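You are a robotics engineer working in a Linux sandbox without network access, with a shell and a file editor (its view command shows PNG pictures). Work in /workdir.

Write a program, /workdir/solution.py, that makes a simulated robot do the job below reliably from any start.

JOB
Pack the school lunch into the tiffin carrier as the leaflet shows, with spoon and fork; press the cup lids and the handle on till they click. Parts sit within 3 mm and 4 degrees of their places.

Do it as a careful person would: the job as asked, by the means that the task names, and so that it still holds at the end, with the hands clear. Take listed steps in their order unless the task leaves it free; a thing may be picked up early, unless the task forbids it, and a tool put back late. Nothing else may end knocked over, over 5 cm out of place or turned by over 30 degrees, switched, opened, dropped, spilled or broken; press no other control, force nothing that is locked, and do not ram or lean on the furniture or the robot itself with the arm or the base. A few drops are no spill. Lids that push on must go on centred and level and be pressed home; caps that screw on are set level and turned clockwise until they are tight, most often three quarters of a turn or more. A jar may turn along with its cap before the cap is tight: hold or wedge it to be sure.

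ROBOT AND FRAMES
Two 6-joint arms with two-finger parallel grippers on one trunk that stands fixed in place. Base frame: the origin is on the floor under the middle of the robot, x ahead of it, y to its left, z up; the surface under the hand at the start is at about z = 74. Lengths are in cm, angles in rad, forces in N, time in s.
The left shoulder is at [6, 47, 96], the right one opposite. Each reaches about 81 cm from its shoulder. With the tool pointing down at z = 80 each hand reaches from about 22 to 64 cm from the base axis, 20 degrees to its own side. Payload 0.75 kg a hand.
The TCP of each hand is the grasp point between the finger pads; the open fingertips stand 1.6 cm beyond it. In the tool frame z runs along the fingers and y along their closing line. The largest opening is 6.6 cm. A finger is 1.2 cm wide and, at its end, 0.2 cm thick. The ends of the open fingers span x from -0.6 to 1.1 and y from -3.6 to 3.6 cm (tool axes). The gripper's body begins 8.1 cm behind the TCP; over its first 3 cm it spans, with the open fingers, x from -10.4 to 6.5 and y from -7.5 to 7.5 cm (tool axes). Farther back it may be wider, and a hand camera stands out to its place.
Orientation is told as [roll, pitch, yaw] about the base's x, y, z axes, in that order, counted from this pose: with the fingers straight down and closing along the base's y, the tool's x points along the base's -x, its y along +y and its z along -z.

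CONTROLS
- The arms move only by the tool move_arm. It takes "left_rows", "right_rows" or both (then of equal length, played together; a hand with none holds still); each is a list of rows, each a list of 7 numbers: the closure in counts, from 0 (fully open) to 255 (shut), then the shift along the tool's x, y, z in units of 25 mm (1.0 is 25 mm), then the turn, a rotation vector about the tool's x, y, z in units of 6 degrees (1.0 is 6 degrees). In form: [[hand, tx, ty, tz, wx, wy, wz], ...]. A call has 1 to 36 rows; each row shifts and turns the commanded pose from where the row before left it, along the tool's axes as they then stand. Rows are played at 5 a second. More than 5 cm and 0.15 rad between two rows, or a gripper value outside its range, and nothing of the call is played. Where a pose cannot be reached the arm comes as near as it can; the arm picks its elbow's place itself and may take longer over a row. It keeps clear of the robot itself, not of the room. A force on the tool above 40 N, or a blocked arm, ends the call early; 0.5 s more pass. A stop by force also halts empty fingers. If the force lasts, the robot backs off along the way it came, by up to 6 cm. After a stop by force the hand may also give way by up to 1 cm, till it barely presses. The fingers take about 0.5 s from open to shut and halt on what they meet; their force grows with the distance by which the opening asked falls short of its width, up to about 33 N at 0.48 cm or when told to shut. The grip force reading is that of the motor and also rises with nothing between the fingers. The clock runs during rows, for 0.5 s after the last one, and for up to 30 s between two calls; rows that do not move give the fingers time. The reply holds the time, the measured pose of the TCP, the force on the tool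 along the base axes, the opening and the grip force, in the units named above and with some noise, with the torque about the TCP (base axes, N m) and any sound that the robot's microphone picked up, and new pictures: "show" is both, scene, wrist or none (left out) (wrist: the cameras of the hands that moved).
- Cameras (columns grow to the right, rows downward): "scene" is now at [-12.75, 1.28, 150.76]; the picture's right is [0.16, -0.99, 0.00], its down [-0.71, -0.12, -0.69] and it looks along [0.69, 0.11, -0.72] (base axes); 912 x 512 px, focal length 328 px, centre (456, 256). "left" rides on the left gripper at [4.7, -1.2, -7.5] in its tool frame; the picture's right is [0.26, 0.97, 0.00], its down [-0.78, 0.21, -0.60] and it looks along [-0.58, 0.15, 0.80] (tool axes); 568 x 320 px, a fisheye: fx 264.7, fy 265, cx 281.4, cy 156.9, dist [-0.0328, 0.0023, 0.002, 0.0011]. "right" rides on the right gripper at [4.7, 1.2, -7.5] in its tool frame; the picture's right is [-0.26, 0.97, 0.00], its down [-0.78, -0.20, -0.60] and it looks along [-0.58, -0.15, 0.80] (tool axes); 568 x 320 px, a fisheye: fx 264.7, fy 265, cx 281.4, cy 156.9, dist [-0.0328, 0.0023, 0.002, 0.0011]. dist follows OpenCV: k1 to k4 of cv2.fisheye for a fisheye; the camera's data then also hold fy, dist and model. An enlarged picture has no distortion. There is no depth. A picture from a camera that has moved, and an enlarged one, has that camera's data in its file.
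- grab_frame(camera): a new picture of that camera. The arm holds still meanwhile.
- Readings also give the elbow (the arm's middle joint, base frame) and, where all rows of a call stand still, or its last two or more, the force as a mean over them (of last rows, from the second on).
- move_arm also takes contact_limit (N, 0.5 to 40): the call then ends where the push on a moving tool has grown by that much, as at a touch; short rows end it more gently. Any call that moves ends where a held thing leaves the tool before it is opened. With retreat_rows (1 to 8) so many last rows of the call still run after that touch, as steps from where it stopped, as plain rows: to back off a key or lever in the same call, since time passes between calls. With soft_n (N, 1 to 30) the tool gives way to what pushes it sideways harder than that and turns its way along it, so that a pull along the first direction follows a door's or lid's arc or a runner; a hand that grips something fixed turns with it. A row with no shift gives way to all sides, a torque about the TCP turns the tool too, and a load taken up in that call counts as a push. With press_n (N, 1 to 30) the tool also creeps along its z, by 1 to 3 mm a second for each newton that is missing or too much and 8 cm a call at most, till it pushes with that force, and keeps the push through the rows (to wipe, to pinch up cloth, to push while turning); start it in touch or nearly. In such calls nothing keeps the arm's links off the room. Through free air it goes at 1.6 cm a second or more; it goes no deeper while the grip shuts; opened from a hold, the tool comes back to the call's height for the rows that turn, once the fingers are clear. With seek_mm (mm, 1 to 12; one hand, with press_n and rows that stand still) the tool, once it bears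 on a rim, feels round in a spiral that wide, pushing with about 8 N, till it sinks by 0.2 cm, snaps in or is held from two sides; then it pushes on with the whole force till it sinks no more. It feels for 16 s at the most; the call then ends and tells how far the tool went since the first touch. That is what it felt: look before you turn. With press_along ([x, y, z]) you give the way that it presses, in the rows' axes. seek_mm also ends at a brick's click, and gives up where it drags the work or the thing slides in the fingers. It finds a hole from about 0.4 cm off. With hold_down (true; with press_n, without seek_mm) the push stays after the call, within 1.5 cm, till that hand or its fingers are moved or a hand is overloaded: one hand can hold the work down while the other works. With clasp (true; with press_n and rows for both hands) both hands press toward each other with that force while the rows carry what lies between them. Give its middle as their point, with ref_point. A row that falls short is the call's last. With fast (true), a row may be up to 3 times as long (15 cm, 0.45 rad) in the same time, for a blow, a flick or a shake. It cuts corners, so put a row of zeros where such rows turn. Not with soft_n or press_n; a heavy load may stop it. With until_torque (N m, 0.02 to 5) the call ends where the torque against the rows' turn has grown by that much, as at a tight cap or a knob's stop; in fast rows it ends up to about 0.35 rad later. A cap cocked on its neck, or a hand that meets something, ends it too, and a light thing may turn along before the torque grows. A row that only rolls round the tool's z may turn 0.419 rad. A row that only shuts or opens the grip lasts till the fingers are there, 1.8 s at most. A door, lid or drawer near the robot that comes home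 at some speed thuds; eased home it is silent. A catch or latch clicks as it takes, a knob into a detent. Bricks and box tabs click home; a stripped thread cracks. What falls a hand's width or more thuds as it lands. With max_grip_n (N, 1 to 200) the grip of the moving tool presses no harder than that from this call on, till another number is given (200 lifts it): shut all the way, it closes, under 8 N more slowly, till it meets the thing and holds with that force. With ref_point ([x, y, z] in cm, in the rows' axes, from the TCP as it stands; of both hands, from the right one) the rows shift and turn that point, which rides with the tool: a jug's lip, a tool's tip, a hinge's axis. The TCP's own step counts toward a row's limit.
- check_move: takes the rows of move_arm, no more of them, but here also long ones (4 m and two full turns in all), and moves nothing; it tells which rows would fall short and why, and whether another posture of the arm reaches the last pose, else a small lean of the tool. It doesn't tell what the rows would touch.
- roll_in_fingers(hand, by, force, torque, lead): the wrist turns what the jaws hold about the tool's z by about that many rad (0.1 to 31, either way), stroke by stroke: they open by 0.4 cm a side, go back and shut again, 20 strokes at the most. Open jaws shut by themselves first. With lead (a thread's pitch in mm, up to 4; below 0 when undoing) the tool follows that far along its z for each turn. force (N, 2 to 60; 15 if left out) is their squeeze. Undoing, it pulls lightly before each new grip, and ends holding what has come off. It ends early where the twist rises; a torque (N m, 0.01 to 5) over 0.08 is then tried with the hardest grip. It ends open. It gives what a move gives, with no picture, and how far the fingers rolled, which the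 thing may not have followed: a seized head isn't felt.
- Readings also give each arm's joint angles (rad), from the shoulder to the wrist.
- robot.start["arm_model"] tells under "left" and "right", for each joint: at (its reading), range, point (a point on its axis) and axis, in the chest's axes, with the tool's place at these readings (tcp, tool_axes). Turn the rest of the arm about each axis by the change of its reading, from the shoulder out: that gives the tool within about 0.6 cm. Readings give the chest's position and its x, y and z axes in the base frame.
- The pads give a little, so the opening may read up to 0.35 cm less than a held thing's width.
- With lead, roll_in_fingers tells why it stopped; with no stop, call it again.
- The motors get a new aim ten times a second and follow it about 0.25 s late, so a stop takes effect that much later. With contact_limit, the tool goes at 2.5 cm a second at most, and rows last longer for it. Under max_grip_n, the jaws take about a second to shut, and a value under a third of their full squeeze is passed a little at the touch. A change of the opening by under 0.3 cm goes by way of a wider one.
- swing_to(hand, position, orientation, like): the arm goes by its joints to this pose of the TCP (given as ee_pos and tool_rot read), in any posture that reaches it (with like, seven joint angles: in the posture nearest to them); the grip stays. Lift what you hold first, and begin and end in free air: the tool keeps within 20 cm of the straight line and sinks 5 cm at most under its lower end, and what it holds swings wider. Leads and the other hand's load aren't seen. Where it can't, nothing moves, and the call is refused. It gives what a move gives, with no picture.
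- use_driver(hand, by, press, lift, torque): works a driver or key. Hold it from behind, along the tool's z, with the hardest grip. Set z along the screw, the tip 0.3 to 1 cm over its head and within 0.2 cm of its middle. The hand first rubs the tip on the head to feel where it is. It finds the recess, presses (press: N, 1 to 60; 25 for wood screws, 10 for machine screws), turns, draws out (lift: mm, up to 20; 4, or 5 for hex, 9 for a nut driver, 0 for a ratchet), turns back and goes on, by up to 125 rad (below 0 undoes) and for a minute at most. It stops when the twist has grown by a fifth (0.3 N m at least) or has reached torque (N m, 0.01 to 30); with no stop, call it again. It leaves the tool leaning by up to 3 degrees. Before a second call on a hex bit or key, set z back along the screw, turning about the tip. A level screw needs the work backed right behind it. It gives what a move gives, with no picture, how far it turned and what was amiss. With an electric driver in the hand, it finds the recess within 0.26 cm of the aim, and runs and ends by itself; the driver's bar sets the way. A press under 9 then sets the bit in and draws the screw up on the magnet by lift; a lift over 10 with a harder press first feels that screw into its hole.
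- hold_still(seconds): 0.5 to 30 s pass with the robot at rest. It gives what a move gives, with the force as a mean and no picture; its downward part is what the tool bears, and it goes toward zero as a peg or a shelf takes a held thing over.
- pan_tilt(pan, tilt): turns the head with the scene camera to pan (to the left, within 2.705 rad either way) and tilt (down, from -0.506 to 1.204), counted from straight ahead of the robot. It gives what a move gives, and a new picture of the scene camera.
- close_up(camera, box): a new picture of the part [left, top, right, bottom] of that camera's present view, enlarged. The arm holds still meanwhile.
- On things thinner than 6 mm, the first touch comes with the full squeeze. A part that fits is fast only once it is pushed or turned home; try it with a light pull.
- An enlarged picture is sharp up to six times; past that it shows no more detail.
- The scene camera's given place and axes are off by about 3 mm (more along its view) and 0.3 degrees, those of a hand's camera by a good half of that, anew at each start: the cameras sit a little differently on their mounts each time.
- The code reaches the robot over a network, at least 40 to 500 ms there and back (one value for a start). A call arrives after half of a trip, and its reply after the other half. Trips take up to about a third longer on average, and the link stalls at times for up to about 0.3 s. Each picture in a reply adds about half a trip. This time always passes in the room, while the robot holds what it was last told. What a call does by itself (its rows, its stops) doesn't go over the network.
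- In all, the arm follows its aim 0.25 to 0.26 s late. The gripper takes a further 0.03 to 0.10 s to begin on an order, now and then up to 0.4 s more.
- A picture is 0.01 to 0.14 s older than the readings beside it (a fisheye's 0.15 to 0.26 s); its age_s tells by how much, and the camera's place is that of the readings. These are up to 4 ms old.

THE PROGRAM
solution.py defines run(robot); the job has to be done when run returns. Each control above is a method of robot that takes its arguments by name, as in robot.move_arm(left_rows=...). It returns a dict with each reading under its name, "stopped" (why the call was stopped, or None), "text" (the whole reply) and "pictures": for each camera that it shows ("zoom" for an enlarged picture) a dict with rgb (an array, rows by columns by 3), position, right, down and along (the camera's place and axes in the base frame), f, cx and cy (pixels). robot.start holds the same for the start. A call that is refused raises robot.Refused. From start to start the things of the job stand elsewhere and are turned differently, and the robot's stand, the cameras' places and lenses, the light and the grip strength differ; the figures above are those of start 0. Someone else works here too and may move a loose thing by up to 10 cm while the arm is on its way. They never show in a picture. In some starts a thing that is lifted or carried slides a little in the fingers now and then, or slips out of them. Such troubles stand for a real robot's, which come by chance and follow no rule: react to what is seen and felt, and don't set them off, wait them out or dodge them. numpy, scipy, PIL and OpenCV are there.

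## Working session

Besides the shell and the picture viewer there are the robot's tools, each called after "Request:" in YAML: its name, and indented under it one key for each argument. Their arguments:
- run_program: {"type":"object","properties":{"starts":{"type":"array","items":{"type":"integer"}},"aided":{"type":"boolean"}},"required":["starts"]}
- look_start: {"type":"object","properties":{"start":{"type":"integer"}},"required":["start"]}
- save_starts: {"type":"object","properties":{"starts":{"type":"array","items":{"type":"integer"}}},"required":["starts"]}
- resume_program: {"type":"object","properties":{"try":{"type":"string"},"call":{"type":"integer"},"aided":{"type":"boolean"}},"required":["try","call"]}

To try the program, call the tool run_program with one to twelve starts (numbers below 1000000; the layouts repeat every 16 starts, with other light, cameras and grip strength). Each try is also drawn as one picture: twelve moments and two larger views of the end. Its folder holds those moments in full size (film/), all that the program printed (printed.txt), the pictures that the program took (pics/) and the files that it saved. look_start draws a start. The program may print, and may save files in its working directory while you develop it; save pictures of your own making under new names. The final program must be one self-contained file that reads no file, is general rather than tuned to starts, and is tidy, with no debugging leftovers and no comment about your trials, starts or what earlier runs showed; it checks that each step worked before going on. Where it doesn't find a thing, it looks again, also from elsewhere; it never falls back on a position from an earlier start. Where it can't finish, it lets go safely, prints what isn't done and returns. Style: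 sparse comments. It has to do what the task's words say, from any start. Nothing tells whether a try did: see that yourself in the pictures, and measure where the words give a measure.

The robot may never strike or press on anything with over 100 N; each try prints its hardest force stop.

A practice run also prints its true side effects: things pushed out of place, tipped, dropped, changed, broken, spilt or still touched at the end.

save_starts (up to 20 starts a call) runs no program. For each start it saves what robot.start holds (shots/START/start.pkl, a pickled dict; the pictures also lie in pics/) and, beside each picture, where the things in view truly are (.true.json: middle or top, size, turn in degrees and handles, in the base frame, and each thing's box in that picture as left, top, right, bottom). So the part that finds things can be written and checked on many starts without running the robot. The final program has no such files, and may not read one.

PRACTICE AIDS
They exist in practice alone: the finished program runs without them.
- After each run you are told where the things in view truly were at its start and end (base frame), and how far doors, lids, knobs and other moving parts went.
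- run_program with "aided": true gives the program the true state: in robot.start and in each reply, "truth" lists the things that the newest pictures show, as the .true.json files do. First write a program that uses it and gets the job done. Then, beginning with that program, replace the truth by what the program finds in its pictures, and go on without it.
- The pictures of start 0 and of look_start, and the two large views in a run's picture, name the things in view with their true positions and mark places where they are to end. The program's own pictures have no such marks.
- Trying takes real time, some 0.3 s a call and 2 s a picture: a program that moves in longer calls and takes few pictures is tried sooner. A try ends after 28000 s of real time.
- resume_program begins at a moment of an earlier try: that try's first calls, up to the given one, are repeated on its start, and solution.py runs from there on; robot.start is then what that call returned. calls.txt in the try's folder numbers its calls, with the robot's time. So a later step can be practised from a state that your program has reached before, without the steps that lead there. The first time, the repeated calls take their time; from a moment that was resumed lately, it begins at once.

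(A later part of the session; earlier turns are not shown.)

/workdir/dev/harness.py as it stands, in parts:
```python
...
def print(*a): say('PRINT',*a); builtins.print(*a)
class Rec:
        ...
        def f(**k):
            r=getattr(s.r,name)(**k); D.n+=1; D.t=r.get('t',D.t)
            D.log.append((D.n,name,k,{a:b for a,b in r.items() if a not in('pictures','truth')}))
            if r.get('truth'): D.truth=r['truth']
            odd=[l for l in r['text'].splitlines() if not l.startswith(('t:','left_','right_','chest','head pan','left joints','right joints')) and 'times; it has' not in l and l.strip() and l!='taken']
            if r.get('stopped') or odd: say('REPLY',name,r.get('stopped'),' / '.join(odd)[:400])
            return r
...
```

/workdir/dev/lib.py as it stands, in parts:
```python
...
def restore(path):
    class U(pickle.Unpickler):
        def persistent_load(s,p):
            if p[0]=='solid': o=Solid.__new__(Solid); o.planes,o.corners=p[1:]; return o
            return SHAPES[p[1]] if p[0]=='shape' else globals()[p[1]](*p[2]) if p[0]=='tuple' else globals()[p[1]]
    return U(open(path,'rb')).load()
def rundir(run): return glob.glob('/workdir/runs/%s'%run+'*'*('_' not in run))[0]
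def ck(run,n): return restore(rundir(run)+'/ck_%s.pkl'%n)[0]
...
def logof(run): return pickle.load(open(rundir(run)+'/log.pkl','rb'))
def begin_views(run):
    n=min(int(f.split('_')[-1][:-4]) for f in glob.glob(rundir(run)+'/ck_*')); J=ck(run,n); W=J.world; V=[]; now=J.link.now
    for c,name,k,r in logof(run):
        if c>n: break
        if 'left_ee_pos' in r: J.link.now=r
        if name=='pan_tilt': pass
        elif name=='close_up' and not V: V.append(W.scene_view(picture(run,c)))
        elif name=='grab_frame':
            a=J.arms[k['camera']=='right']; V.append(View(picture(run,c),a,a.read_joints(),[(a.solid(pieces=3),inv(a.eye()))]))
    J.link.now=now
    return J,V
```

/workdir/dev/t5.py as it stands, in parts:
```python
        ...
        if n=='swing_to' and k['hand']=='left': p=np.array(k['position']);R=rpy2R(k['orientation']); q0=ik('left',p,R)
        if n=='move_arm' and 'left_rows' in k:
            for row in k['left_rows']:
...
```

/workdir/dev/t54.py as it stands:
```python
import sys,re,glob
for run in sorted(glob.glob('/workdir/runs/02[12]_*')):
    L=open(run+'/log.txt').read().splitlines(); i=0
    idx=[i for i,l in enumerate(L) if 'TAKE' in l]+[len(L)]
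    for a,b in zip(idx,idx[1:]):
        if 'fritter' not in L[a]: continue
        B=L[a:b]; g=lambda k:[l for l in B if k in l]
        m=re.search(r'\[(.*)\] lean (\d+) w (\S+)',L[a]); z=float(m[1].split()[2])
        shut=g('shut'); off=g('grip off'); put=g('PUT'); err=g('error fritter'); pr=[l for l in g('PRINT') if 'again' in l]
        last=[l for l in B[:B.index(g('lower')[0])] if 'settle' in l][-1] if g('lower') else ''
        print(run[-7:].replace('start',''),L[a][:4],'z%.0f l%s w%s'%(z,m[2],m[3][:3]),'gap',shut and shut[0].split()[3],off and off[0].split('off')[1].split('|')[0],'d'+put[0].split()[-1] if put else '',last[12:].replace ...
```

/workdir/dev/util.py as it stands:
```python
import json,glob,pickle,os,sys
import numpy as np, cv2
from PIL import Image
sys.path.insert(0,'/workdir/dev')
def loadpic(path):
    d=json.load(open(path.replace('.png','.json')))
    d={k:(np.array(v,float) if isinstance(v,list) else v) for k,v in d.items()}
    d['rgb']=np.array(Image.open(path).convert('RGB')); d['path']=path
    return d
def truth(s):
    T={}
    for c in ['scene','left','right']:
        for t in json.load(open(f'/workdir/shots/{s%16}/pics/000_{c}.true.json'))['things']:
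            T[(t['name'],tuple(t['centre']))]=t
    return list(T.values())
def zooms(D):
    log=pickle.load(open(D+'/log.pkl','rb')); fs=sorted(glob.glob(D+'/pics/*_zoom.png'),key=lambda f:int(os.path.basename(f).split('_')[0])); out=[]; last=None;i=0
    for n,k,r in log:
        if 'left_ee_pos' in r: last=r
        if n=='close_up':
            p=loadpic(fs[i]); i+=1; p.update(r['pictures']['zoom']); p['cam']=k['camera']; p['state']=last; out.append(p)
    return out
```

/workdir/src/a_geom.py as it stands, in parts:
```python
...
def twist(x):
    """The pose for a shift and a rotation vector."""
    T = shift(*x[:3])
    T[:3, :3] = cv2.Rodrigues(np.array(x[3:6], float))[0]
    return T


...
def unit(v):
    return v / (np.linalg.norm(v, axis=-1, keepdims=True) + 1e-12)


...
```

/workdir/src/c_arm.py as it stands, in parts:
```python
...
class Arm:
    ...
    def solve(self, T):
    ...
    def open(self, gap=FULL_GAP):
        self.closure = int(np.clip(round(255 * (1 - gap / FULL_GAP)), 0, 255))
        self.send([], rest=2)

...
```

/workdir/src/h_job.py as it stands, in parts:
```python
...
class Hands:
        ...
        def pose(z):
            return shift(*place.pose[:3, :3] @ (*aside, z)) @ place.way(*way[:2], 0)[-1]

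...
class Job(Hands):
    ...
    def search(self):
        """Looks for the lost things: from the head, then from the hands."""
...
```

View /workdir/runs/023_start5/film.png

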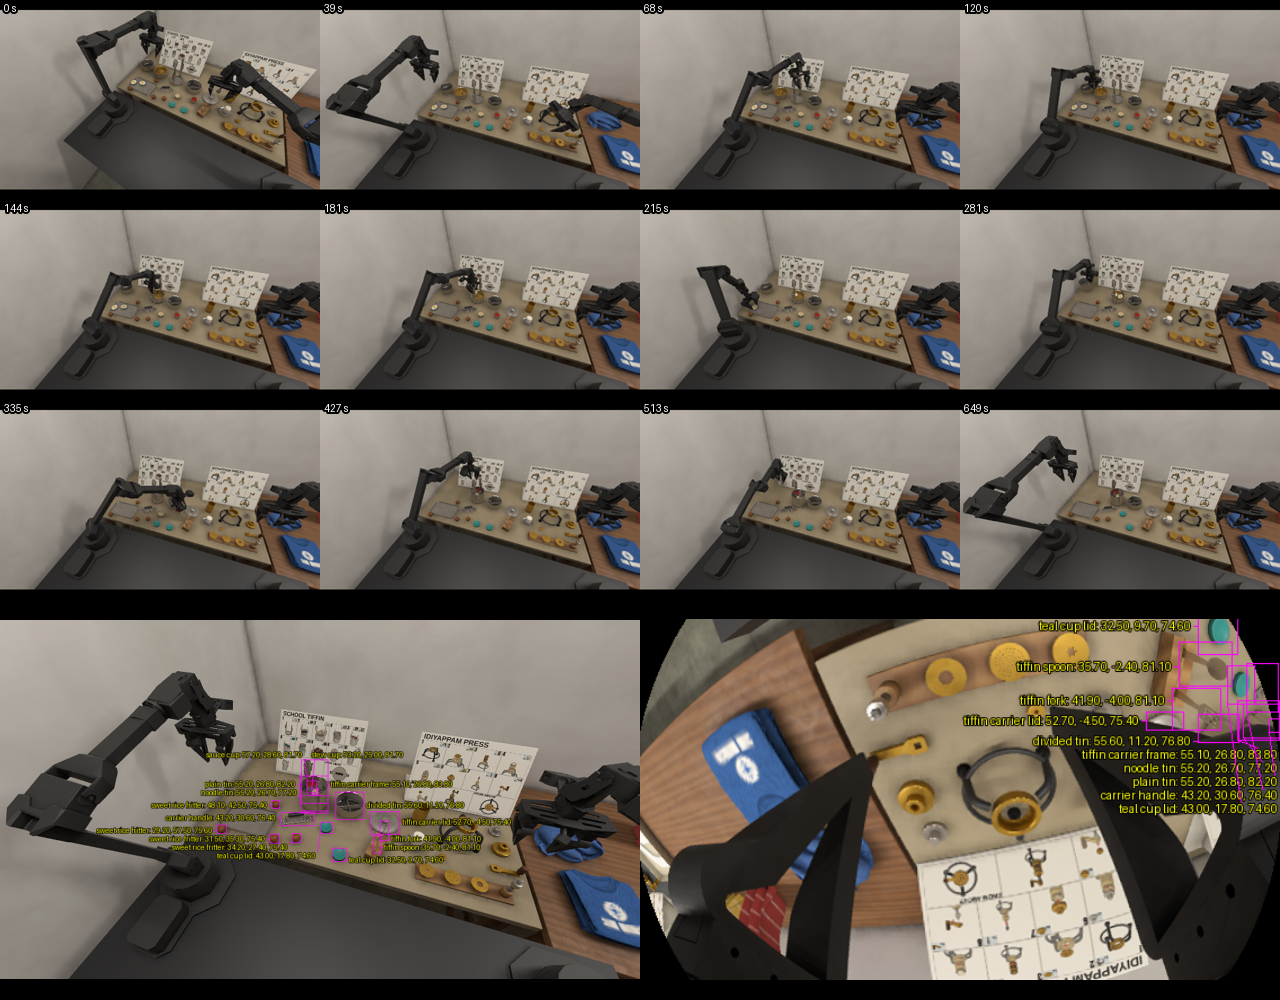

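```bash
cd /workdir/dev; export OMP_NUM_THREADS=1 OPENBLAS_NUM_THREADS=1; cat > t66.py <<'E'
from lib import *
run='023_start5'; J=ck(run,218); L=J.left
for c,name,k,r in logof(run):
    if 214<=c<=229 and 'left_ee_pos' in r: print(c,name,len(k.get('left_rows',[])),np.array(r['left_joint angles']),r['left_ee_pos'])
T=L.aim; print('aim',L.solve(T))
e=[e for e in logof(run) if e[0]==219][0]
for row in e[2]['left_rows']:
    T=T@twist(np.array(row[1:])*np.repeat([2.5,np.radians(6)],3)); print(L.solve(T),T[:3,3])
print(e[3]['text'][-600:])
E
timeout 500 python3 t66.py | cut -c1-400
```

```text
214 move_arm 2 [ 0.36  0.81  0.    1.06  0.07  1.38 -2.84] [54.79, 27.2, 84.17]
215 move_arm 2 [ 0.36  0.81  0.    1.06  0.07  1.38 -2.84] [54.79, 27.2, 84.16]
216 move_arm 7 [ 0.36  0.79  0.    0.98  0.07  1.47 -2.84] [55.22, 27.29, 87.3]
219 move_arm 35 [ 0.25  0.66  0.    0.94  0.13  1.41 -3.06] [59.43, 30.84, 95.62]
220 move_arm 36 [ 0.25  0.66  0.    0.92  0.12  1.42 -3.06] [59.56, 30.91, 96.21]
221 move_arm 9 [ 0.09  0.84  0.    0.81  0.13  1.3  -2.58] [65.53, 39.29, 89.77]
222 move_arm 36 [ 0.23  1.06  0.    0.28  0.12  1.6  -2.87] [66.13, 30.55, 92.89]
223 move_arm 2 [ 0.23  1.07  0.    0.26  0.12  1.61 -2.87] [66.22, 30.51, 93.09]
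224 move_arm 36 [ 0.23  1.07  0.    0.25  0.12  1.6  -2.88] [66.46, 30.46, 93.11]
225 move_arm 6 [ 0.14  0.94  0.    0.81  0.06  1.28 -2.76] [64.93, 37.77, 84.23]
226 move_arm 36 [ 0.15  1.14  0.    0.31  0.05  1.52 -2.81] [67.92, 36.78, 86.78]
227 move_arm 10 [ 0.15  1.19  0.    0.23  0.05  1.57 -2.81] [67.84, 36.8, 86.53]
228 move_arm 36 [ 0.37 -0.14  0.    2.07  0.11  1.23  1.09] [32.9, 34.38, 96.18]
229 move_arm 23 [0.   1.15 0.   0.3  0.03 1.54 2.91] [68.59, 46.43, 86.87]
aim [ 0.35  0.76  0.95  0.07  1.48 -2.84]
[ 0.34  0.75  0.94  0.07  1.48 -2.86] [56.38 27.45 90.45]
[ 0.32  0.72  0.94  0.09  1.46 -2.9 ] [57.24 28.13 92.08]
[ 0.28  0.68  0.92  0.11  1.44 -2.98] [58.62 29.44 95.03]
[ 0.25  0.63  0.91  0.13  1.42 -3.06] [59.79 30.84 98.01]
[ 0.21  0.59  0.9   0.15  1.39 -3.14] [ 60.75  32.32 101.03]
[0.17 0.55 0.89 0.17 1.37 3.07] [ 61.5   33.85 104.08]
[0.14 0.5  0.88 0.19 1.35 3.  ] [ 62.03  35.44 107.13]
[0.1  0.46 0.87 0.22 1.32 2.92] [ 62.34  37.04 110.2 ]
[0.08 0.43 0.87 0.23 1.3  2.9 ] [ 62.32  37.82 111.96]
[0.13 0.43 0.92 0.22 1.28 3.04] [ 61.8   35.48 110.15]
[ 0.17  0.43  0.96  0.21  1.26 -3.11] [ 61.41  33.73 108.92]
[ 0.2   0.43  0.99  0.2   1.24 -2.97] [ 60.92  31.99 107.67]
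[ 0.24  0.43  1.03  0.19  1.21 -2.84] [ 60.33  30.26 106.41]
[ 0.27  0.43  1.07  0.18  1.19 -2.7 ] [ 59.64  28.55 105.14]
[ 0.31  0.44  1.1   0.18  1.17 -2.57] [ 58.85  26.88 103.87]
[ 0.34  0.44  1.14  0.17  1.14 -2.43] [ 57.96  25.23 102.59]
[ 0.38  0.44  1.18  0.16  1.12 -2.29] [ 56.97  23.63 101.3 ]
[ 0.42  0.44  1.21  0.15  1.1  -2.15] [ 55.88  22.08 100.01]
[ 0.45  0.44  1.25  0.14  1.07 -2.01] [54.69 20.59 98.71]
[ 0.49  0.44  1.29  0.13  1.05 -1.87] [53.41 19.16 97.42]
[ 0.53  0.44  1.32  0.12  1.03 -1.72] [52.04 17.8  96.13]
[ 0.56  0.44  1.36  0.12  1.   -1.58] [50.58 16.52 94.84]
[ 0.6   0.44  1.4   0.11  0.98 -1.44] [49.04 15.32 93.57]
[ 0.64  0.44  1.44  0.1   0.95 -1.29] [47.42 14.21 92.3 ]
[ 0.68  0.45  1.48  0.09  0.93 -1.14] [45.73 13.2  91.04]
[ 0.72  0.45  1.52  0.08  0.9  -1.  ] [43.97 12.29 89.79]
[ 0.75  0.45  1.56  0.07  0.88 -0.85] [42.15 11.49 88.57]
[ 0.79  0.45  1.6   0.06  0.85 -0.7 ] [40.29 10.81 87.36]
[ 0.83  0.45  1.64  0.05  0.83 -0.55] [38.4  10.25 86.19]
[ 0.87  0.45  1.68  0.04  0.8  -0.4 ] [36.48  9.81 85.04]
[ 0.91  0.45  1.72  0.03  0.78 -0.25] [34.55  9.49 83.93]
[ 0.94  0.45  1.75  0.03  0.76 -0.12] [32.9   9.32 83.01]
[ 0.96  0.45  1.77  0.02  0.75 -0.07] [32.12  9.27 82.58]
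[ 0.96  0.45  1.77  0.02  0.75 -0.07] [32.12  9.27 82.58]
[ 0.96  0.45  1.77  0.02  0.75 -0.07] [32.12  9.27 82.58]
ed as far as the arm can: row 5 (row 5: joint 6 at its end (1 is at the shoulder); short by 3.2 cm and 0.087 rad)
right_ee_pos: [30.09, -34.59, 105.66]
right_tool_rot: [0.03, -0.01, 0.017]
right_force: [0.5, 0.3, 1.0]
right_ft_torque: [0.01, -0.01, -0.01]
right_finger_gap: 6.63
right_finger_force: 0.0
right_joint angles: [0.459, -0.305, 0.0, 1.902, 0.023, 1.524, 0.44]
right_elbow: [2.97, -48.45, 126.4]
left joints allow a turn about the tool's z of: [0.0, -6.109]
chest position: [-0.01, -0.01, 96.01]
chest axes: [[1.0, 0.0, 0.0], [0.0, 1.0, 0.0], [0.0, 0.0, 1.0]]
head pan, tilt: [0.302, 0.801]
```

```bash
cd /workdir/dev; export OMP_NUM_THREADS=1 OPENBLAS_NUM_THREADS=1; grep -c "out of reach, appr" ../runs/02*/log.txt | grep -v ":0"; sed -i 's#02\[12\]_\*#"+sys.argv[1]+"_*#; s#glob.glob(./workdir/runs/"#glob.glob("/workdir/runs/"#; s#_\*.)):#_*")):#' t54.py; python3 t54.py 023 | cut -c1-170; for s in 6 8 9 12; do grep "TRUTH.*fritter" ../runs/023_start$s/log.txt | grep -v "| lid" | tail -1 | tr '|' '\n' | grep -E "fritter|divided" | cut -c1-62 | tr '\n' ' ' | sed 's/yaw [-0-9]* tilt/t/g; s/z\[[^]]*\]//g'; echo; done
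```

```text
../runs/023_start5/log.txt:11
10  328 z74 l15 w3.4 gap 3.39  [-0.10 -0.04 -0.11  d0.8 True 1 [0.06 -0.01 0.08  [0.01 0.06 0.03] aside 0.06  
10  356 z74 l15 w3.4 gap 3.42  [0.03 -0.04 -0.02  d1.0 True 2 [0.02 0.01 0.05  [-0.34 -0.22  0.06] aside 0.41  
10  391 z85 l15 w3.1 gap 3.77 []   [] FAIL
10  404 z85 l22 w3.1 gap 3.81 []   [] FAIL
10  420 z85 l15 w3.1 gap 2.6  [-0.10 -0.02 0.37  d0  [] FAIL
10  443 z85 l0 w3.3 gap 3.77 []   [] FAIL
10  459 z85 l22 w3.1 gap 2.55 []   [] FAIL
10  475 z85 l15 w3.1 gap 3.42  [0.16 -0.01 0.30  d0.2  [] FAIL
10  498 z85 l22 w3.1 gap 3.56 []   [] FAIL
10  515 z85 l22 w3.1 gap 3.43  [0.25 -0.02 0.60  d0.2 True 0 [-0.01 0.01 0.03  [-0.9   0.1   0.01] aside 0.91  
10  542 z85 l8 w3.4 gap 5.0 []   [] FAIL
12  303 z74 l15 w3.4 gap 3.42  [-0.11 -0.03 -0.01  d0.6 True 6 [-0.03 -0.04 0.03  [-0.02  0.19 -0.  ] aside 0.19  
12  338 z74 l8 w3.4 gap 3.4  [0.08 -0.04 -0.03  d0.8 True 0 [0.00 0.07 -0.03  [-0.18  0.17  0.04] aside 0.25  
12  364 z74 l15 w3.4 gap 3.4  [-0.04 -0.00 -0.24  d1.2 True 0 [0.05 -0.04 0.12  [-0.11 -0.08  0.04] aside 0.14  
12  388 z74 l15 w3.4 gap 3.4  [0.03 -0.03 -0.18  d1.0 True 1 [-0.02 -0.01 0.10  [ 0.03 -0.02  0.05] aside 0.03  
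_6  326 z74 l15 w3.4 gap 3.42  [-0.06 -0.02 -0.24  d1.0 True 2 [0.07 0.04 0.08  [0.06 0.05 0.  ] aside 0.08  
_6  356 z74 l8 w3.4 gap 3.38  [-0.10 -0.06 -0.04  d1.0 True 2 [0.03 -0.02 0.08  [-0.25  0.28  0.02] aside 0.38  
_6  389 z85 l22 w3.1 gap 3.26  [-0.56 0.04 -0.17  d0.3 True 1 [-0.06 -0.06 0.00  [-0.35  0.15  0.01] aside 0.38  
_6  416 z85 l22 w3.1 gap 2.99  [-0.38 -0.10 0.19  d0.2 False 3 [0.09 -0.04 -0.07  [-0.03 -0.03  0.04] aside 0.04  
_6  440 z74 l15 w3.4 gap 3.38  [-0.02 -0.08 -0.07  d1.2 True 2 [-0.00 0.04 0.00  [-0.04 -0.03  0.01] aside 0.05  
_6  468 z74 l15 w3.4 gap 3.44  [-0.16 -0.05 -0.20  d1.2 True 2 [-0.00 0.06 0.07  [ 0.21 -0.14  0.04] aside 0.26  
_8  356 z74 l15 w3.4 gap 3.36  [-0.01 0.04 -0.13  d1.0 True 0 [0.05 -0.05 -0.05  [0.04 0.17 0.04] aside 0.18  
_8  381 z74 l15 w3.4 gap 3.36  [-0.06 0.03 -0.06  d1.0 True 3 [0.01 -0.05 -0.09  [0.05 0.03 0.05] aside 0.05  
_8  415 z74 l22 w3.4 gap 3.37  [0.22 0.22 -0.06  d1.0 True 1 [0.01 0.05 0.04  [-0.01  0.    0.  ] aside 0.01  FAIL
_8  456 z85 l22 w3.1 gap 3.1  [-0.85 0.38 1.09  d0 True 2 [-0.04 0.00 0.08  [0.13 0.03 0.05] aside 0.14  
_8  478 z74 l15 w3.4 gap 3.38  [-0.14 0.06 -0.01  d0.8 True 0 [-0.01 0.02 0.05  [0.07 0.   0.04] aside 0.07  
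_9  334 z74 l22 w3.4 gap 3.38  [0.08 -0.12 -0.24  d1.0 True 2 [-0.02 0.05 -0.04  [-0.04  0.71  0.07] aside 0.71  
_9  366 z85 l22 w3.1 gap 2.95  [-0.17 -0.05 0.12  d0.2 False 3 [-0.18 0.05 -0.37  [-0.01  0.05  0.01] aside 0.05  
_9  393 z74 l15 w3.4 gap 3.38  [-0.05 -0.07 -0.11  d1.0 True 2 [0.05 -0.05 -0.00  [-0.15 -0.03  0.06] aside 0.15  
_9  422 z74 l15 w3.4 gap 3.44  [-0.06 -0.02 -0.15  d1.0 True 4 [-0.03 0.07 0.08  [0.02 0.05 0.01] aside 0.05  
_9  454 z74 l8 w3.4 gap 3.39  [-0.11 -0.02 -0.13  d1.2 True 0 [0.04 0.05 0.07  [ 0.01 -0.02  0.04] aside 0.02  
 divided tin [0.2  0.09]  t 0   fritter [2.39 2.42]  t 0   fritter [-2.01  2.57]  t 0   fritter [-1.88 -2.24]  t 0   fritter [ 2.03 -2.17]  t 0  
 divided tin [-0.01 -0.2 ]  t 0   fritter [-2.12 -2.29]  t 0   fritter [-2.09  2.11]  t 0   fritter [ 2.28 -2.32]  t 0   fritter [2.22 2.19]  t 0  
 divided tin [0.  0.1]  t 0   fritter [-2.33  2.18]  t 0   fritter [ 2.23 -2.08]  t 0   fritter [-2.08 -2.13]  t 0   fritter [2.18 2.23]  t 0  
 divided tin [-0.2   0.01]  t 0   fritter [-2.26 -2.15]  t 0   fritter [-2.44  2.38]  t 0   fritter [2.07 2.36]  t 0   fritter [ 1.95 -2.24]  t 0  
```

```bash
cd /workdir/dev; export OMP_NUM_THREADS=1 OPENBLAS_NUM_THREADS=1; cat > t67.py <<'E'
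from lib import *
import re
for run in sorted(glob.glob('/workdir/runs/02[1-9]_*')):
    run=os.path.basename(run); L=open(rundir(run)+'/log.txt').read().splitlines(); idx=[i for i,l in enumerate(L) if 'TAKE' in l]+[len(L)]; log={e[0]:e for e in logof(run)}
    for a,b in zip(idx,idx[1:]):
        B=L[a:b]
        if 'fritter' not in B[0] or not any('error fritter' in l for l in B): continue
        low=[i for i,l in enumerate(B) if 'lower' in l]
        if not low: continue
        f0=[int(re.search(r'f(\d+)',l)[1]) for l in B[:low[-1]] if ' fit ' in l][-1]; f1=[int(re.search(r'f(\d+)',l)[1]) for l in B[low[-1]:] if ' fit ' in l][0]
        d0,d1=(restore(rundir(run)+'/f%04d.pkl'%n) for n in (f0,f1)); me=d0['groups'][0].things[0]
        tr=lambda d:min((t for t in d['truth'] if 'fritter' in t['name']),key=lambda t:np.hypot(*(np.array(t['centre'][:2])-me.pose[:2,3])),default=None)
        t0,t1=tr(d0),tr(d1)
        n=int(B[low[-1]][:4]); 
        J=None; p0=np.array(log[f0][3].get('left_ee_pos') or [e for c,e in log.items() if c<=f0 and 'left_ee_pos' in e[3]][-1][3]['left_ee_pos']); p1=np.array(log[n][3]['left_ee_pos']); p2=np.array(log[n+1][3]['left_ee_pos'])
        rel=np.array(t0['centre'])+p1-p0; mv=np.array(t1['centre'])-rel; X=unit(d0['tool'][:2,0]); Y=unit(d0['tool'][:2,1])
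        err=[l for l in B if 'error fritter' in l][0].split('aside')[1].split()[0]
        print(run[:3],run[9:],n,'gap',[l for l in B if 'shut' in l][0].split()[3],'tilt %.0f'%t0['tilt'],'fall %.1f'%-mv[2],'moved x %.2f y %.2f'%(mv[:2]@X,mv[:2]@Y),'zx %.2f'%(d0['tool'][:2,2]@X),'hand',p2-p1,'err',err,'open %.2f'%log[n+1][3]['left_finger_gap'])
E
timeout 500 python3 t67.py | cut -c1-400
```

```text
021 0 379 gap 3.13 tilt 0 fall 0.8 moved x 0.36 y 0.15 zx 0.14 hand [ 0.01  0.   -0.02] err 0.44 open 3.72
021 0 407 gap 2.79 tilt 2 fall 0.2 moved x -0.11 y -0.05 zx -0.40 hand [ 0.    0.   -0.01] err 0.15 open 3.32
021 0 434 gap 3.28 tilt 0 fall 0.9 moved x 0.05 y 0.10 zx 0.26 hand [-0.03 -0.1   0.01] err 0.16 open 3.79
021 0 463 gap 2.98 tilt 1 fall 0.8 moved x -0.03 y -0.00 zx 0.25 hand [ 0.03 -0.01 -0.12] err 0.09 open 3.56
021 0 517 gap 2.96 tilt 0 fall 0.9 moved x 0.06 y -0.06 zx 0.13 hand [ 0.04 -0.01 -0.02] err 0.08 open 3.56
022 1 314 gap 2.98 tilt 1 fall 0.4 moved x -0.41 y 0.09 zx 0.14 hand [-0.03  0.02  0.05] err 0.26 open 3.54
022 1 360 gap 3.29 tilt 0 fall 0.7 moved x 0.03 y -0.09 zx 0.26 hand [-0.07  0.1  -0.16] err 0.07 open 3.78
022 1 391 gap 3.42 tilt 1 fall 0.8 moved x 0.04 y -0.09 zx 0.38 hand [-0.02  0.01  0.  ] err 0.12 open 3.88
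022 1 460 gap 3.17 tilt 0 fall 0.5 moved x -0.05 y 0.04 zx 0.26 hand [-0.19 -0.02 -0.23] err 0.11 open 3.65
022 11 364 gap 3.12 tilt 1 fall 0.7 moved x 0.05 y 0.05 zx 0.26 hand [ 0.03  0.04 -0.01] err 0.07 open 3.70
022 11 484 gap 3.38 tilt 1 fall 1.8 moved x 0.04 y 0.10 zx -0.36 hand [-0.08  0.15  0.03] err 0.34 open 3.87
022 11 553 gap 3.26 tilt 1 fall 0.4 moved x 0.08 y 0.11 zx 0.15 hand [-0.04  0.02  0.02] err 0.09 open 3.75
022 11 620 gap 3.01 tilt 0 fall 0.5 moved x 0.06 y -0.00 zx 0.14 hand [ 0.1   0.02 -0.01] err 0.34 open 3.42
022 2 381 gap 2.89 tilt 9 fall 0.9 moved x 0.17 y -0.08 zx 0.25 hand [-0.09 -0.06  0.  ] err 0.21 open 3.47
022 2 407 gap 3.05 tilt 4 fall 0.1 moved x -0.27 y -0.16 zx -0.34 hand [0.09 0.07 0.03] err 0.29 open 3.54
022 2 435 gap 2.98 tilt 11 fall 0.2 moved x -0.96 y 0.13 zx -0.44 hand [ 0.13 -0.03  0.06] err 0.75 open 3.48
022 2 466 gap 2.9 tilt 0 fall 0.5 moved x -0.01 y 0.01 zx 0.37 hand [-0.04  0.02  0.04] err 0.07 open 3.54
022 2 498 gap 3.27 tilt 1 fall 1.2 moved x 0.09 y 0.12 zx 0.18 hand [ 0.04 -0.03 -0.02] err 0.16 open 3.78
022 2 524 gap 3.07 tilt 1 fall 0.4 moved x -0.06 y 0.09 zx 0.26 hand [-0.01 -0.03 -0.06] err 0.15 open 3.68
022 2 558 gap 3.29 tilt 0 fall 0.5 moved x -0.05 y 0.18 zx 0.26 hand [-0.09 -0.03  0.08] err 0.15 open 3.87
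022 2 586 gap 2.7 tilt 0 fall 0.1 moved x -0.02 y -0.01 zx 0.37 hand [ 0.04 -0.03 -0.06] err 0.10 open 3.29
022 3 367 gap 3.01 tilt 1 fall 0.6 moved x 0.22 y 0.03 zx 0.13 hand [ 0.03 -0.02 -0.02] err 0.32 open 3.58
022 3 435 gap 3.2 tilt 0 fall 0.6 moved x 0.05 y -0.04 zx 0.26 hand [0.08 0.04 0.01] err 0.15 open 3.73
022 3 465 gap 3.35 tilt 112 fall 0.5 moved x -0.07 y 0.05 zx 0.27 hand [ 0.04 -0.02 -0.01] err 0.12 open 3.92
022 3 513 gap 2.81 tilt 12 fall 0.2 moved x 0.38 y 0.05 zx 0.26 hand [ 0.02  0.12 -0.04] err 0.42 open 3.27
022 4 351 gap 3.03 tilt 1 fall 0.7 moved x 0.02 y 0.02 zx 0.27 hand [0.04 0.01 0.01] err 0.12 open 3.57
022 4 382 gap 3.25 tilt 1 fall 0.7 moved x 0.04 y 0.02 zx 0.27 hand [-0.15  0.01  0.  ] err 0.13 open 3.85
022 4 411 gap 3.17 tilt 14 fall 0.2 moved x -0.30 y -0.29 zx 0.26 hand [-0.1   0.03  0.02] err 0.33 open 3.76
022 4 445 gap 3.14 tilt 1 fall 0.4 moved x 0.01 y 0.01 zx 0.26 hand [ 0.01 -0.03  0.05] err 0.05 open 3.76
022 7 350 gap 3.13 tilt 1 fall 0.6 moved x 0.05 y 0.02 zx 0.15 hand [-0.01  0.02 -0.04] err 0.17 open 3.61
022 7 379 gap 3.26 tilt 0 fall 0.7 moved x -0.06 y -0.09 zx 0.26 hand [0.   0.01 0.01] err 0.15 open 3.74
022 7 405 gap 3.24 tilt 1 fall 0.3 moved x 0.07 y 0.09 zx 0.16 hand [ 0.    0.   -0.01] err 0.16 open 3.69
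022 7 433 gap 3.36 tilt 0 fall 0.4 moved x 0.04 y -0.03 zx 0.26 hand [-0.02 -0.03  0.  ] err 0.04 open 3.94
023 10 352 gap 3.39 tilt 1 fall 1.0 moved x 0.05 y 0.05 zx 0.27 hand [-0.15  0.04 -0.19] err 0.06 open 3.88
023 10 383 gap 3.42 tilt 7 fall 1.2 moved x 0.08 y -0.38 zx 0.26 hand [ 0.04 -0.01  0.09] err 0.41 open 3.94
023 10 534 gap 3.43 tilt 0 fall 0.1 moved x 0.59 y -0.07 zx 0.38 hand [-0.05  0.03 -0.05] err 0.91 open 0.60
023 12 334 gap 3.42 tilt 1 fall 0.9 moved x 0.06 y -0.01 zx 0.25 hand [0.01 0.   0.02] err 0.19 open 4.00
023 12 360 gap 3.4 tilt 3 fall 1.1 moved x 0.25 y 0.06 zx 0.19 hand [-0.1   0.14 -0.11] err 0.25 open 3.97
023 12 384 gap 3.4 tilt 1 fall 1.1 moved x 0.07 y 0.05 zx 0.27 hand [-0.13  0.05 -0.21] err 0.14 open 4.01
023 12 409 gap 3.4 tilt 1 fall 0.9 moved x 0.01 y 0.06 zx 0.26 hand [ 0.    0.02 -0.01] err 0.03 open 3.98
023 6 352 gap 3.42 tilt 1 fall 1.2 moved x 0.01 y -0.00 zx 0.28 hand [ 0.11  0.05 -0.02] err 0.08 open 3.99
023 6 381 gap 3.38 tilt 3 fall 1.2 moved x 0.26 y 0.21 zx 0.19 hand [0.08 0.11 0.01] err 0.38 open 3.99
023 6 408 gap 3.26 tilt 7 fall 0.4 moved x -0.25 y 0.09 zx -0.60 hand [0.06 0.   0.06] err 0.38 open 3.60
023 6 436 gap 2.99 tilt 8 fall 0.4 moved x -0.28 y 0.08 zx -0.50 hand [ 0.04 -0.03  0.04] err 0.04 open 3.61
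023 6 464 gap 3.38 tilt 0 fall 1.2 moved x -0.01 y 0.02 zx 0.26 hand [ 0.02 -0.01  0.03] err 0.05 open 3.98
023 6 494 gap 3.44 tilt 1 fall 1.2 moved x -0.12 y -0.10 zx 0.27 hand [ 0.09 -0.04  0.19] err 0.26 open 4.02
023 8 377 gap 3.36 tilt 0 fall 1.3 moved x 0.05 y 0.01 zx 0.27 hand [-0.12  0.   -0.19] err 0.18 open 3.90
023 8 411 gap 3.36 tilt 1 fall 1.1 moved x 0.03 y 0.06 zx 0.27 hand [0.07 0.03 0.04] err 0.05 open 3.90
023 8 448 gap 3.37 tilt 7 fall 0.8 moved x -0.11 y 0.18 zx -0.38 hand [ 0.01  0.04 -0.01] err 0.01 open 3.89
023 8 474 gap 3.1 tilt 1 fall 0.2 moved x 0.07 y 0.12 zx 0.38 hand [-0.03 -0.11  0.  ] err 0.14 open 3.67
023 8 502 gap 3.38 tilt 1 fall 0.7 moved x 0.06 y 0.05 zx 0.25 hand [-0.01 -0.05  0.  ] err 0.07 open 3.99
023 9 358 gap 3.38 tilt 0 fall 1.2 moved x -0.13 y 0.30 zx -0.37 hand [ 0.    0.   -0.02] err 0.71 open 3.96
023 9 389 gap 2.95 tilt 2 fall 0.6 moved x -0.08 y 0.03 zx 0.35 hand [-0.16  0.05 -0.05] err 0.05 open 3.45
023 9 418 gap 3.38 tilt 1 fall 1.3 moved x -0.02 y -0.06 zx 0.28 hand [ 0.03 -0.03  0.1 ] err 0.15 open 3.98
023 9 450 gap 3.44 tilt 0 fall 1.0 moved x -0.04 y 0.00 zx 0.26 hand [-0.01  0.01  0.02] err 0.05 open 4.02
023 9 474 gap 3.39 tilt 0 fall 1.1 moved x -0.01 y -0.02 zx 0.15 hand [-0.08  0.03 -0.15] err 0.02 open 3.90
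```

```bash
cd /workdir; awk '$1>=383 && $1<=445' runs/023_start10/log.txt | sed -E 's/cam \[[^]]*\]//' | grep -vE "CHECKP|fit f0(395|396|408|409|424|425)" | cut -c1-200 | head -48
```

```text
 383  925.0   settle True 2 [0.02 0.01 0.05 | 0.1 0.0 0.0]
 383  925.0   lower True (0, 0)
 385  928.8   move z18.4 [-0.06 0.03 -0.02 | -0.1 -0.0 -0.4] F [-0.2, 0.8, -3.8]
 387  928.8   fit f0387  frame 0.82/336 [-0.01 0.01 0.00 | -0.0 0.0 -0.1] divided tin 0.74/411 [0.01 -0.00 -0.00 | 0.0 -0.0 -0.4] fritter 0.77/94 [-0.19 -0.34 0.06 | 0.0 -0.0 0.0] fritter 0.61/74 [0.0
 387  928.8   error fritter [-0.34 -0.22  0.06] aside 0.41 h 0.06 lean 0.0 yaw 0.0
 387  928.8   error fritter [-0.01  0.07  0.06] aside 0.07 h 0.06 lean 0.0 yaw 0.0
 391  935.4   fit f0391  frame 0.84/317 [-0.00 0.01 0.00 | -0.0 0.0 -0.1] divided tin 0.64/493 [0.07 0.01 -0.00 | -0.0 -0.0 -0.0] fritter 0.84/76 [-0.01 0.04 0.06 | 0.0 0.0 0.0] fritter 0.80/94 [0.01 
 391  935.4   error fritter [-0.33 -0.22  0.06] aside 0.40 h 0.06 lean 0.0 yaw 0.0
 391  935.4   error fritter [-0.04  0.03  0.04] aside 0.05 h 0.04 lean 0.0 yaw 0.0
 391  935.4 PLACED fritter False try 1
 391  935.4 TRUTH frame [53.5, 23.1, 83.8] yaw -91.0 tilt 0.0 mine [52.92 23.54] -91.0 | divided tin [-0.1  0.1] z[10.4 16. ] yaw 179 tilt 0 | fritter [-2.54  2.06] z[11.2 14.1] yaw 61 tilt 0 | fritte
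 391  935.4 TAKE left fritter [54.99 26.02 85.23] lean 15 w 3.1/5.0
 397  947.6   fit f0397  fritter 0.69/80 [-0.04 0.04 0.09 | -0.0 -0.0 0.0]
 397  947.6   settle True 0 [0.13 -0.00 0.38 | -0.5 -0.5 -0.3]
 398  953.3   move z14.8 [-0.08 0.01 -0.19 | -0.0 0.3 0.1] F [3.4, -0.8, 3.4]
 400  955.9   settle True 2 [0.02 -0.08 -0.12 | -0.2 0.1 -0.2]
 401  962.4   shut 3.77 3.8
 401  962.4 PRINT Trying again: the fritter is not between the fingers.
 403  966.1   move z17.9 [-0.03 0.00 -0.10 | 0.1 0.3 -0.3] F [-0.8, 0.2, -4.3]
 404  967.7   move z17.8 [0.04 0.10 -0.03 | 0.2 -0.2 -0.3] F [-11.3, 6.4, -1.2]
 404  967.7 TRUTH frame [53.6, 23.1, 83.8] yaw -92.0 tilt 0.0 mine [52.91 23.52] -91.1 | divided tin [-0.11  0.3 ] z[10.4 16. ] yaw 177 tilt 0 | fritter [-2.58  2.31] z[11.2 14.1] yaw 60 tilt 0 | frit
 404  967.7 TAKE left fritter [54.94 26.03 85.32] lean 22 w 3.1/5.0
 410  981.5   fit f0410  fritter 0.61/79 [0.32 0.03 -0.09 | 0.0 -0.0 -0.0]
 412  987.6   settle True 2 [-0.05 -0.04 -0.11 | 0.6 0.6 0.1]
 413  990.0   move z14.8 [0.00 0.14 -0.42 | 0.1 0.2 -0.2] F [-5.3, 0.6, 6.2]
 416  994.1   settle False 3 [0.04 0.03 -0.32 | -0.7 0.1 -0.0]
 417 1000.8   shut 3.81 8.0
 417 1000.8 PRINT Trying again: the fritter is not between the fingers.
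 419 1006.3   move z17.8 [-0.03 0.03 0.03 | -0.0 -0.2 -0.3] F [-0.8, 0.9, -3.9]
 420 1007.9   move z17.9 [-0.06 0.01 0.11 | -0.1 -0.0 -0.4] F [11.9, -5.9, -0.1]
 420 1007.9 TRUTH frame [53.9, 23.1, 83.8] yaw -94.0 tilt 0.0 mine [53.   23.52] -92.2 | divided tin [-0.2  -0.01] z[10.4 16. ] yaw 167 tilt 0 | fritter [-2.58  2.53] z[11.2 14.1] yaw 50 tilt 0 | frit
 420 1007.9 TAKE left fritter [55.41 26.03 85.23] lean 15 w 3.1/3.7
 425 1020.7   move z17.9 [-0.05 0.02 0.09 | 0.0 -0.0 0.1] F [0.1, -1.0, -3.4]
 427 1020.7   fit f0427  fritter 0.72/88 [0.26 -0.01 -0.01 | -0.0 -0.0 -0.0]
 428 1023.4   settle True 1 [0.04 -0.06 -0.06 | -0.1 0.5 -0.2]
 429 1025.7   move z14.8 [-0.02 0.17 -0.43 | 0.2 0.3 -0.1] F [3.8, -2.9, 13.3]
 432 1029.8   settle False 3 [-0.02 0.18 -0.42 | -0.1 0.1 0.1]
 433 1032.7   shut 2.6 6.4
 434 1034.2   move z15.2 [-0.12 0.10 -0.03 | -0.0 0.2 0.1] F [9.0, -5.1, 1.8]
 436 1034.2   fit f0436  fritter 0.52/62 [-0.16 0.05 0.04 | -0.1 -0.4 0.0]
 436 1034.2   grip off [-0.10 -0.02 0.37 | -0.1 -0.3 -0.1] gap 2.61
 436 1034.2 PUT fritter [55.65 25.56 85.17] way -0.52 () 0
 437 1037.4 REPLY move_arm stopped in row 3 (left hand): the held thing left the tool; the commanded pose is now the measured one stopped in row 3 (left hand): the held thing left the tool; the comman
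 437 1037.4 PRINT Trying again: the left arm was stopped: stopped in row 3 (left hand): the held thing left the tool; the commanded pose is now the measured one.
 439 1041.0   move z15.5 [0.04 -0.04 0.30 | -0.1 -0.2 0.3] F [1.0, -0.9, 2.6]
 440 1042.1 TRUTH frame [53.9, 23.1, 83.8] yaw -94.0 tilt 0.0 mine [53.25 23.54] -94.1 | divided tin [-0.21  0.19] z[10.4 16. ] yaw 167 tilt 0 | fritter [-2.8   2.71] z[11.2 14.1] yaw 47 tilt 0 | frit
 441 1042.1 FIND fritter False [55.72 25.54 85.53] -> [55.72 25.54 85.53]
 443 1052.7 FIND fritter True [55.72 25.54 85.53] -> [56.41 26.16 84.95]
```

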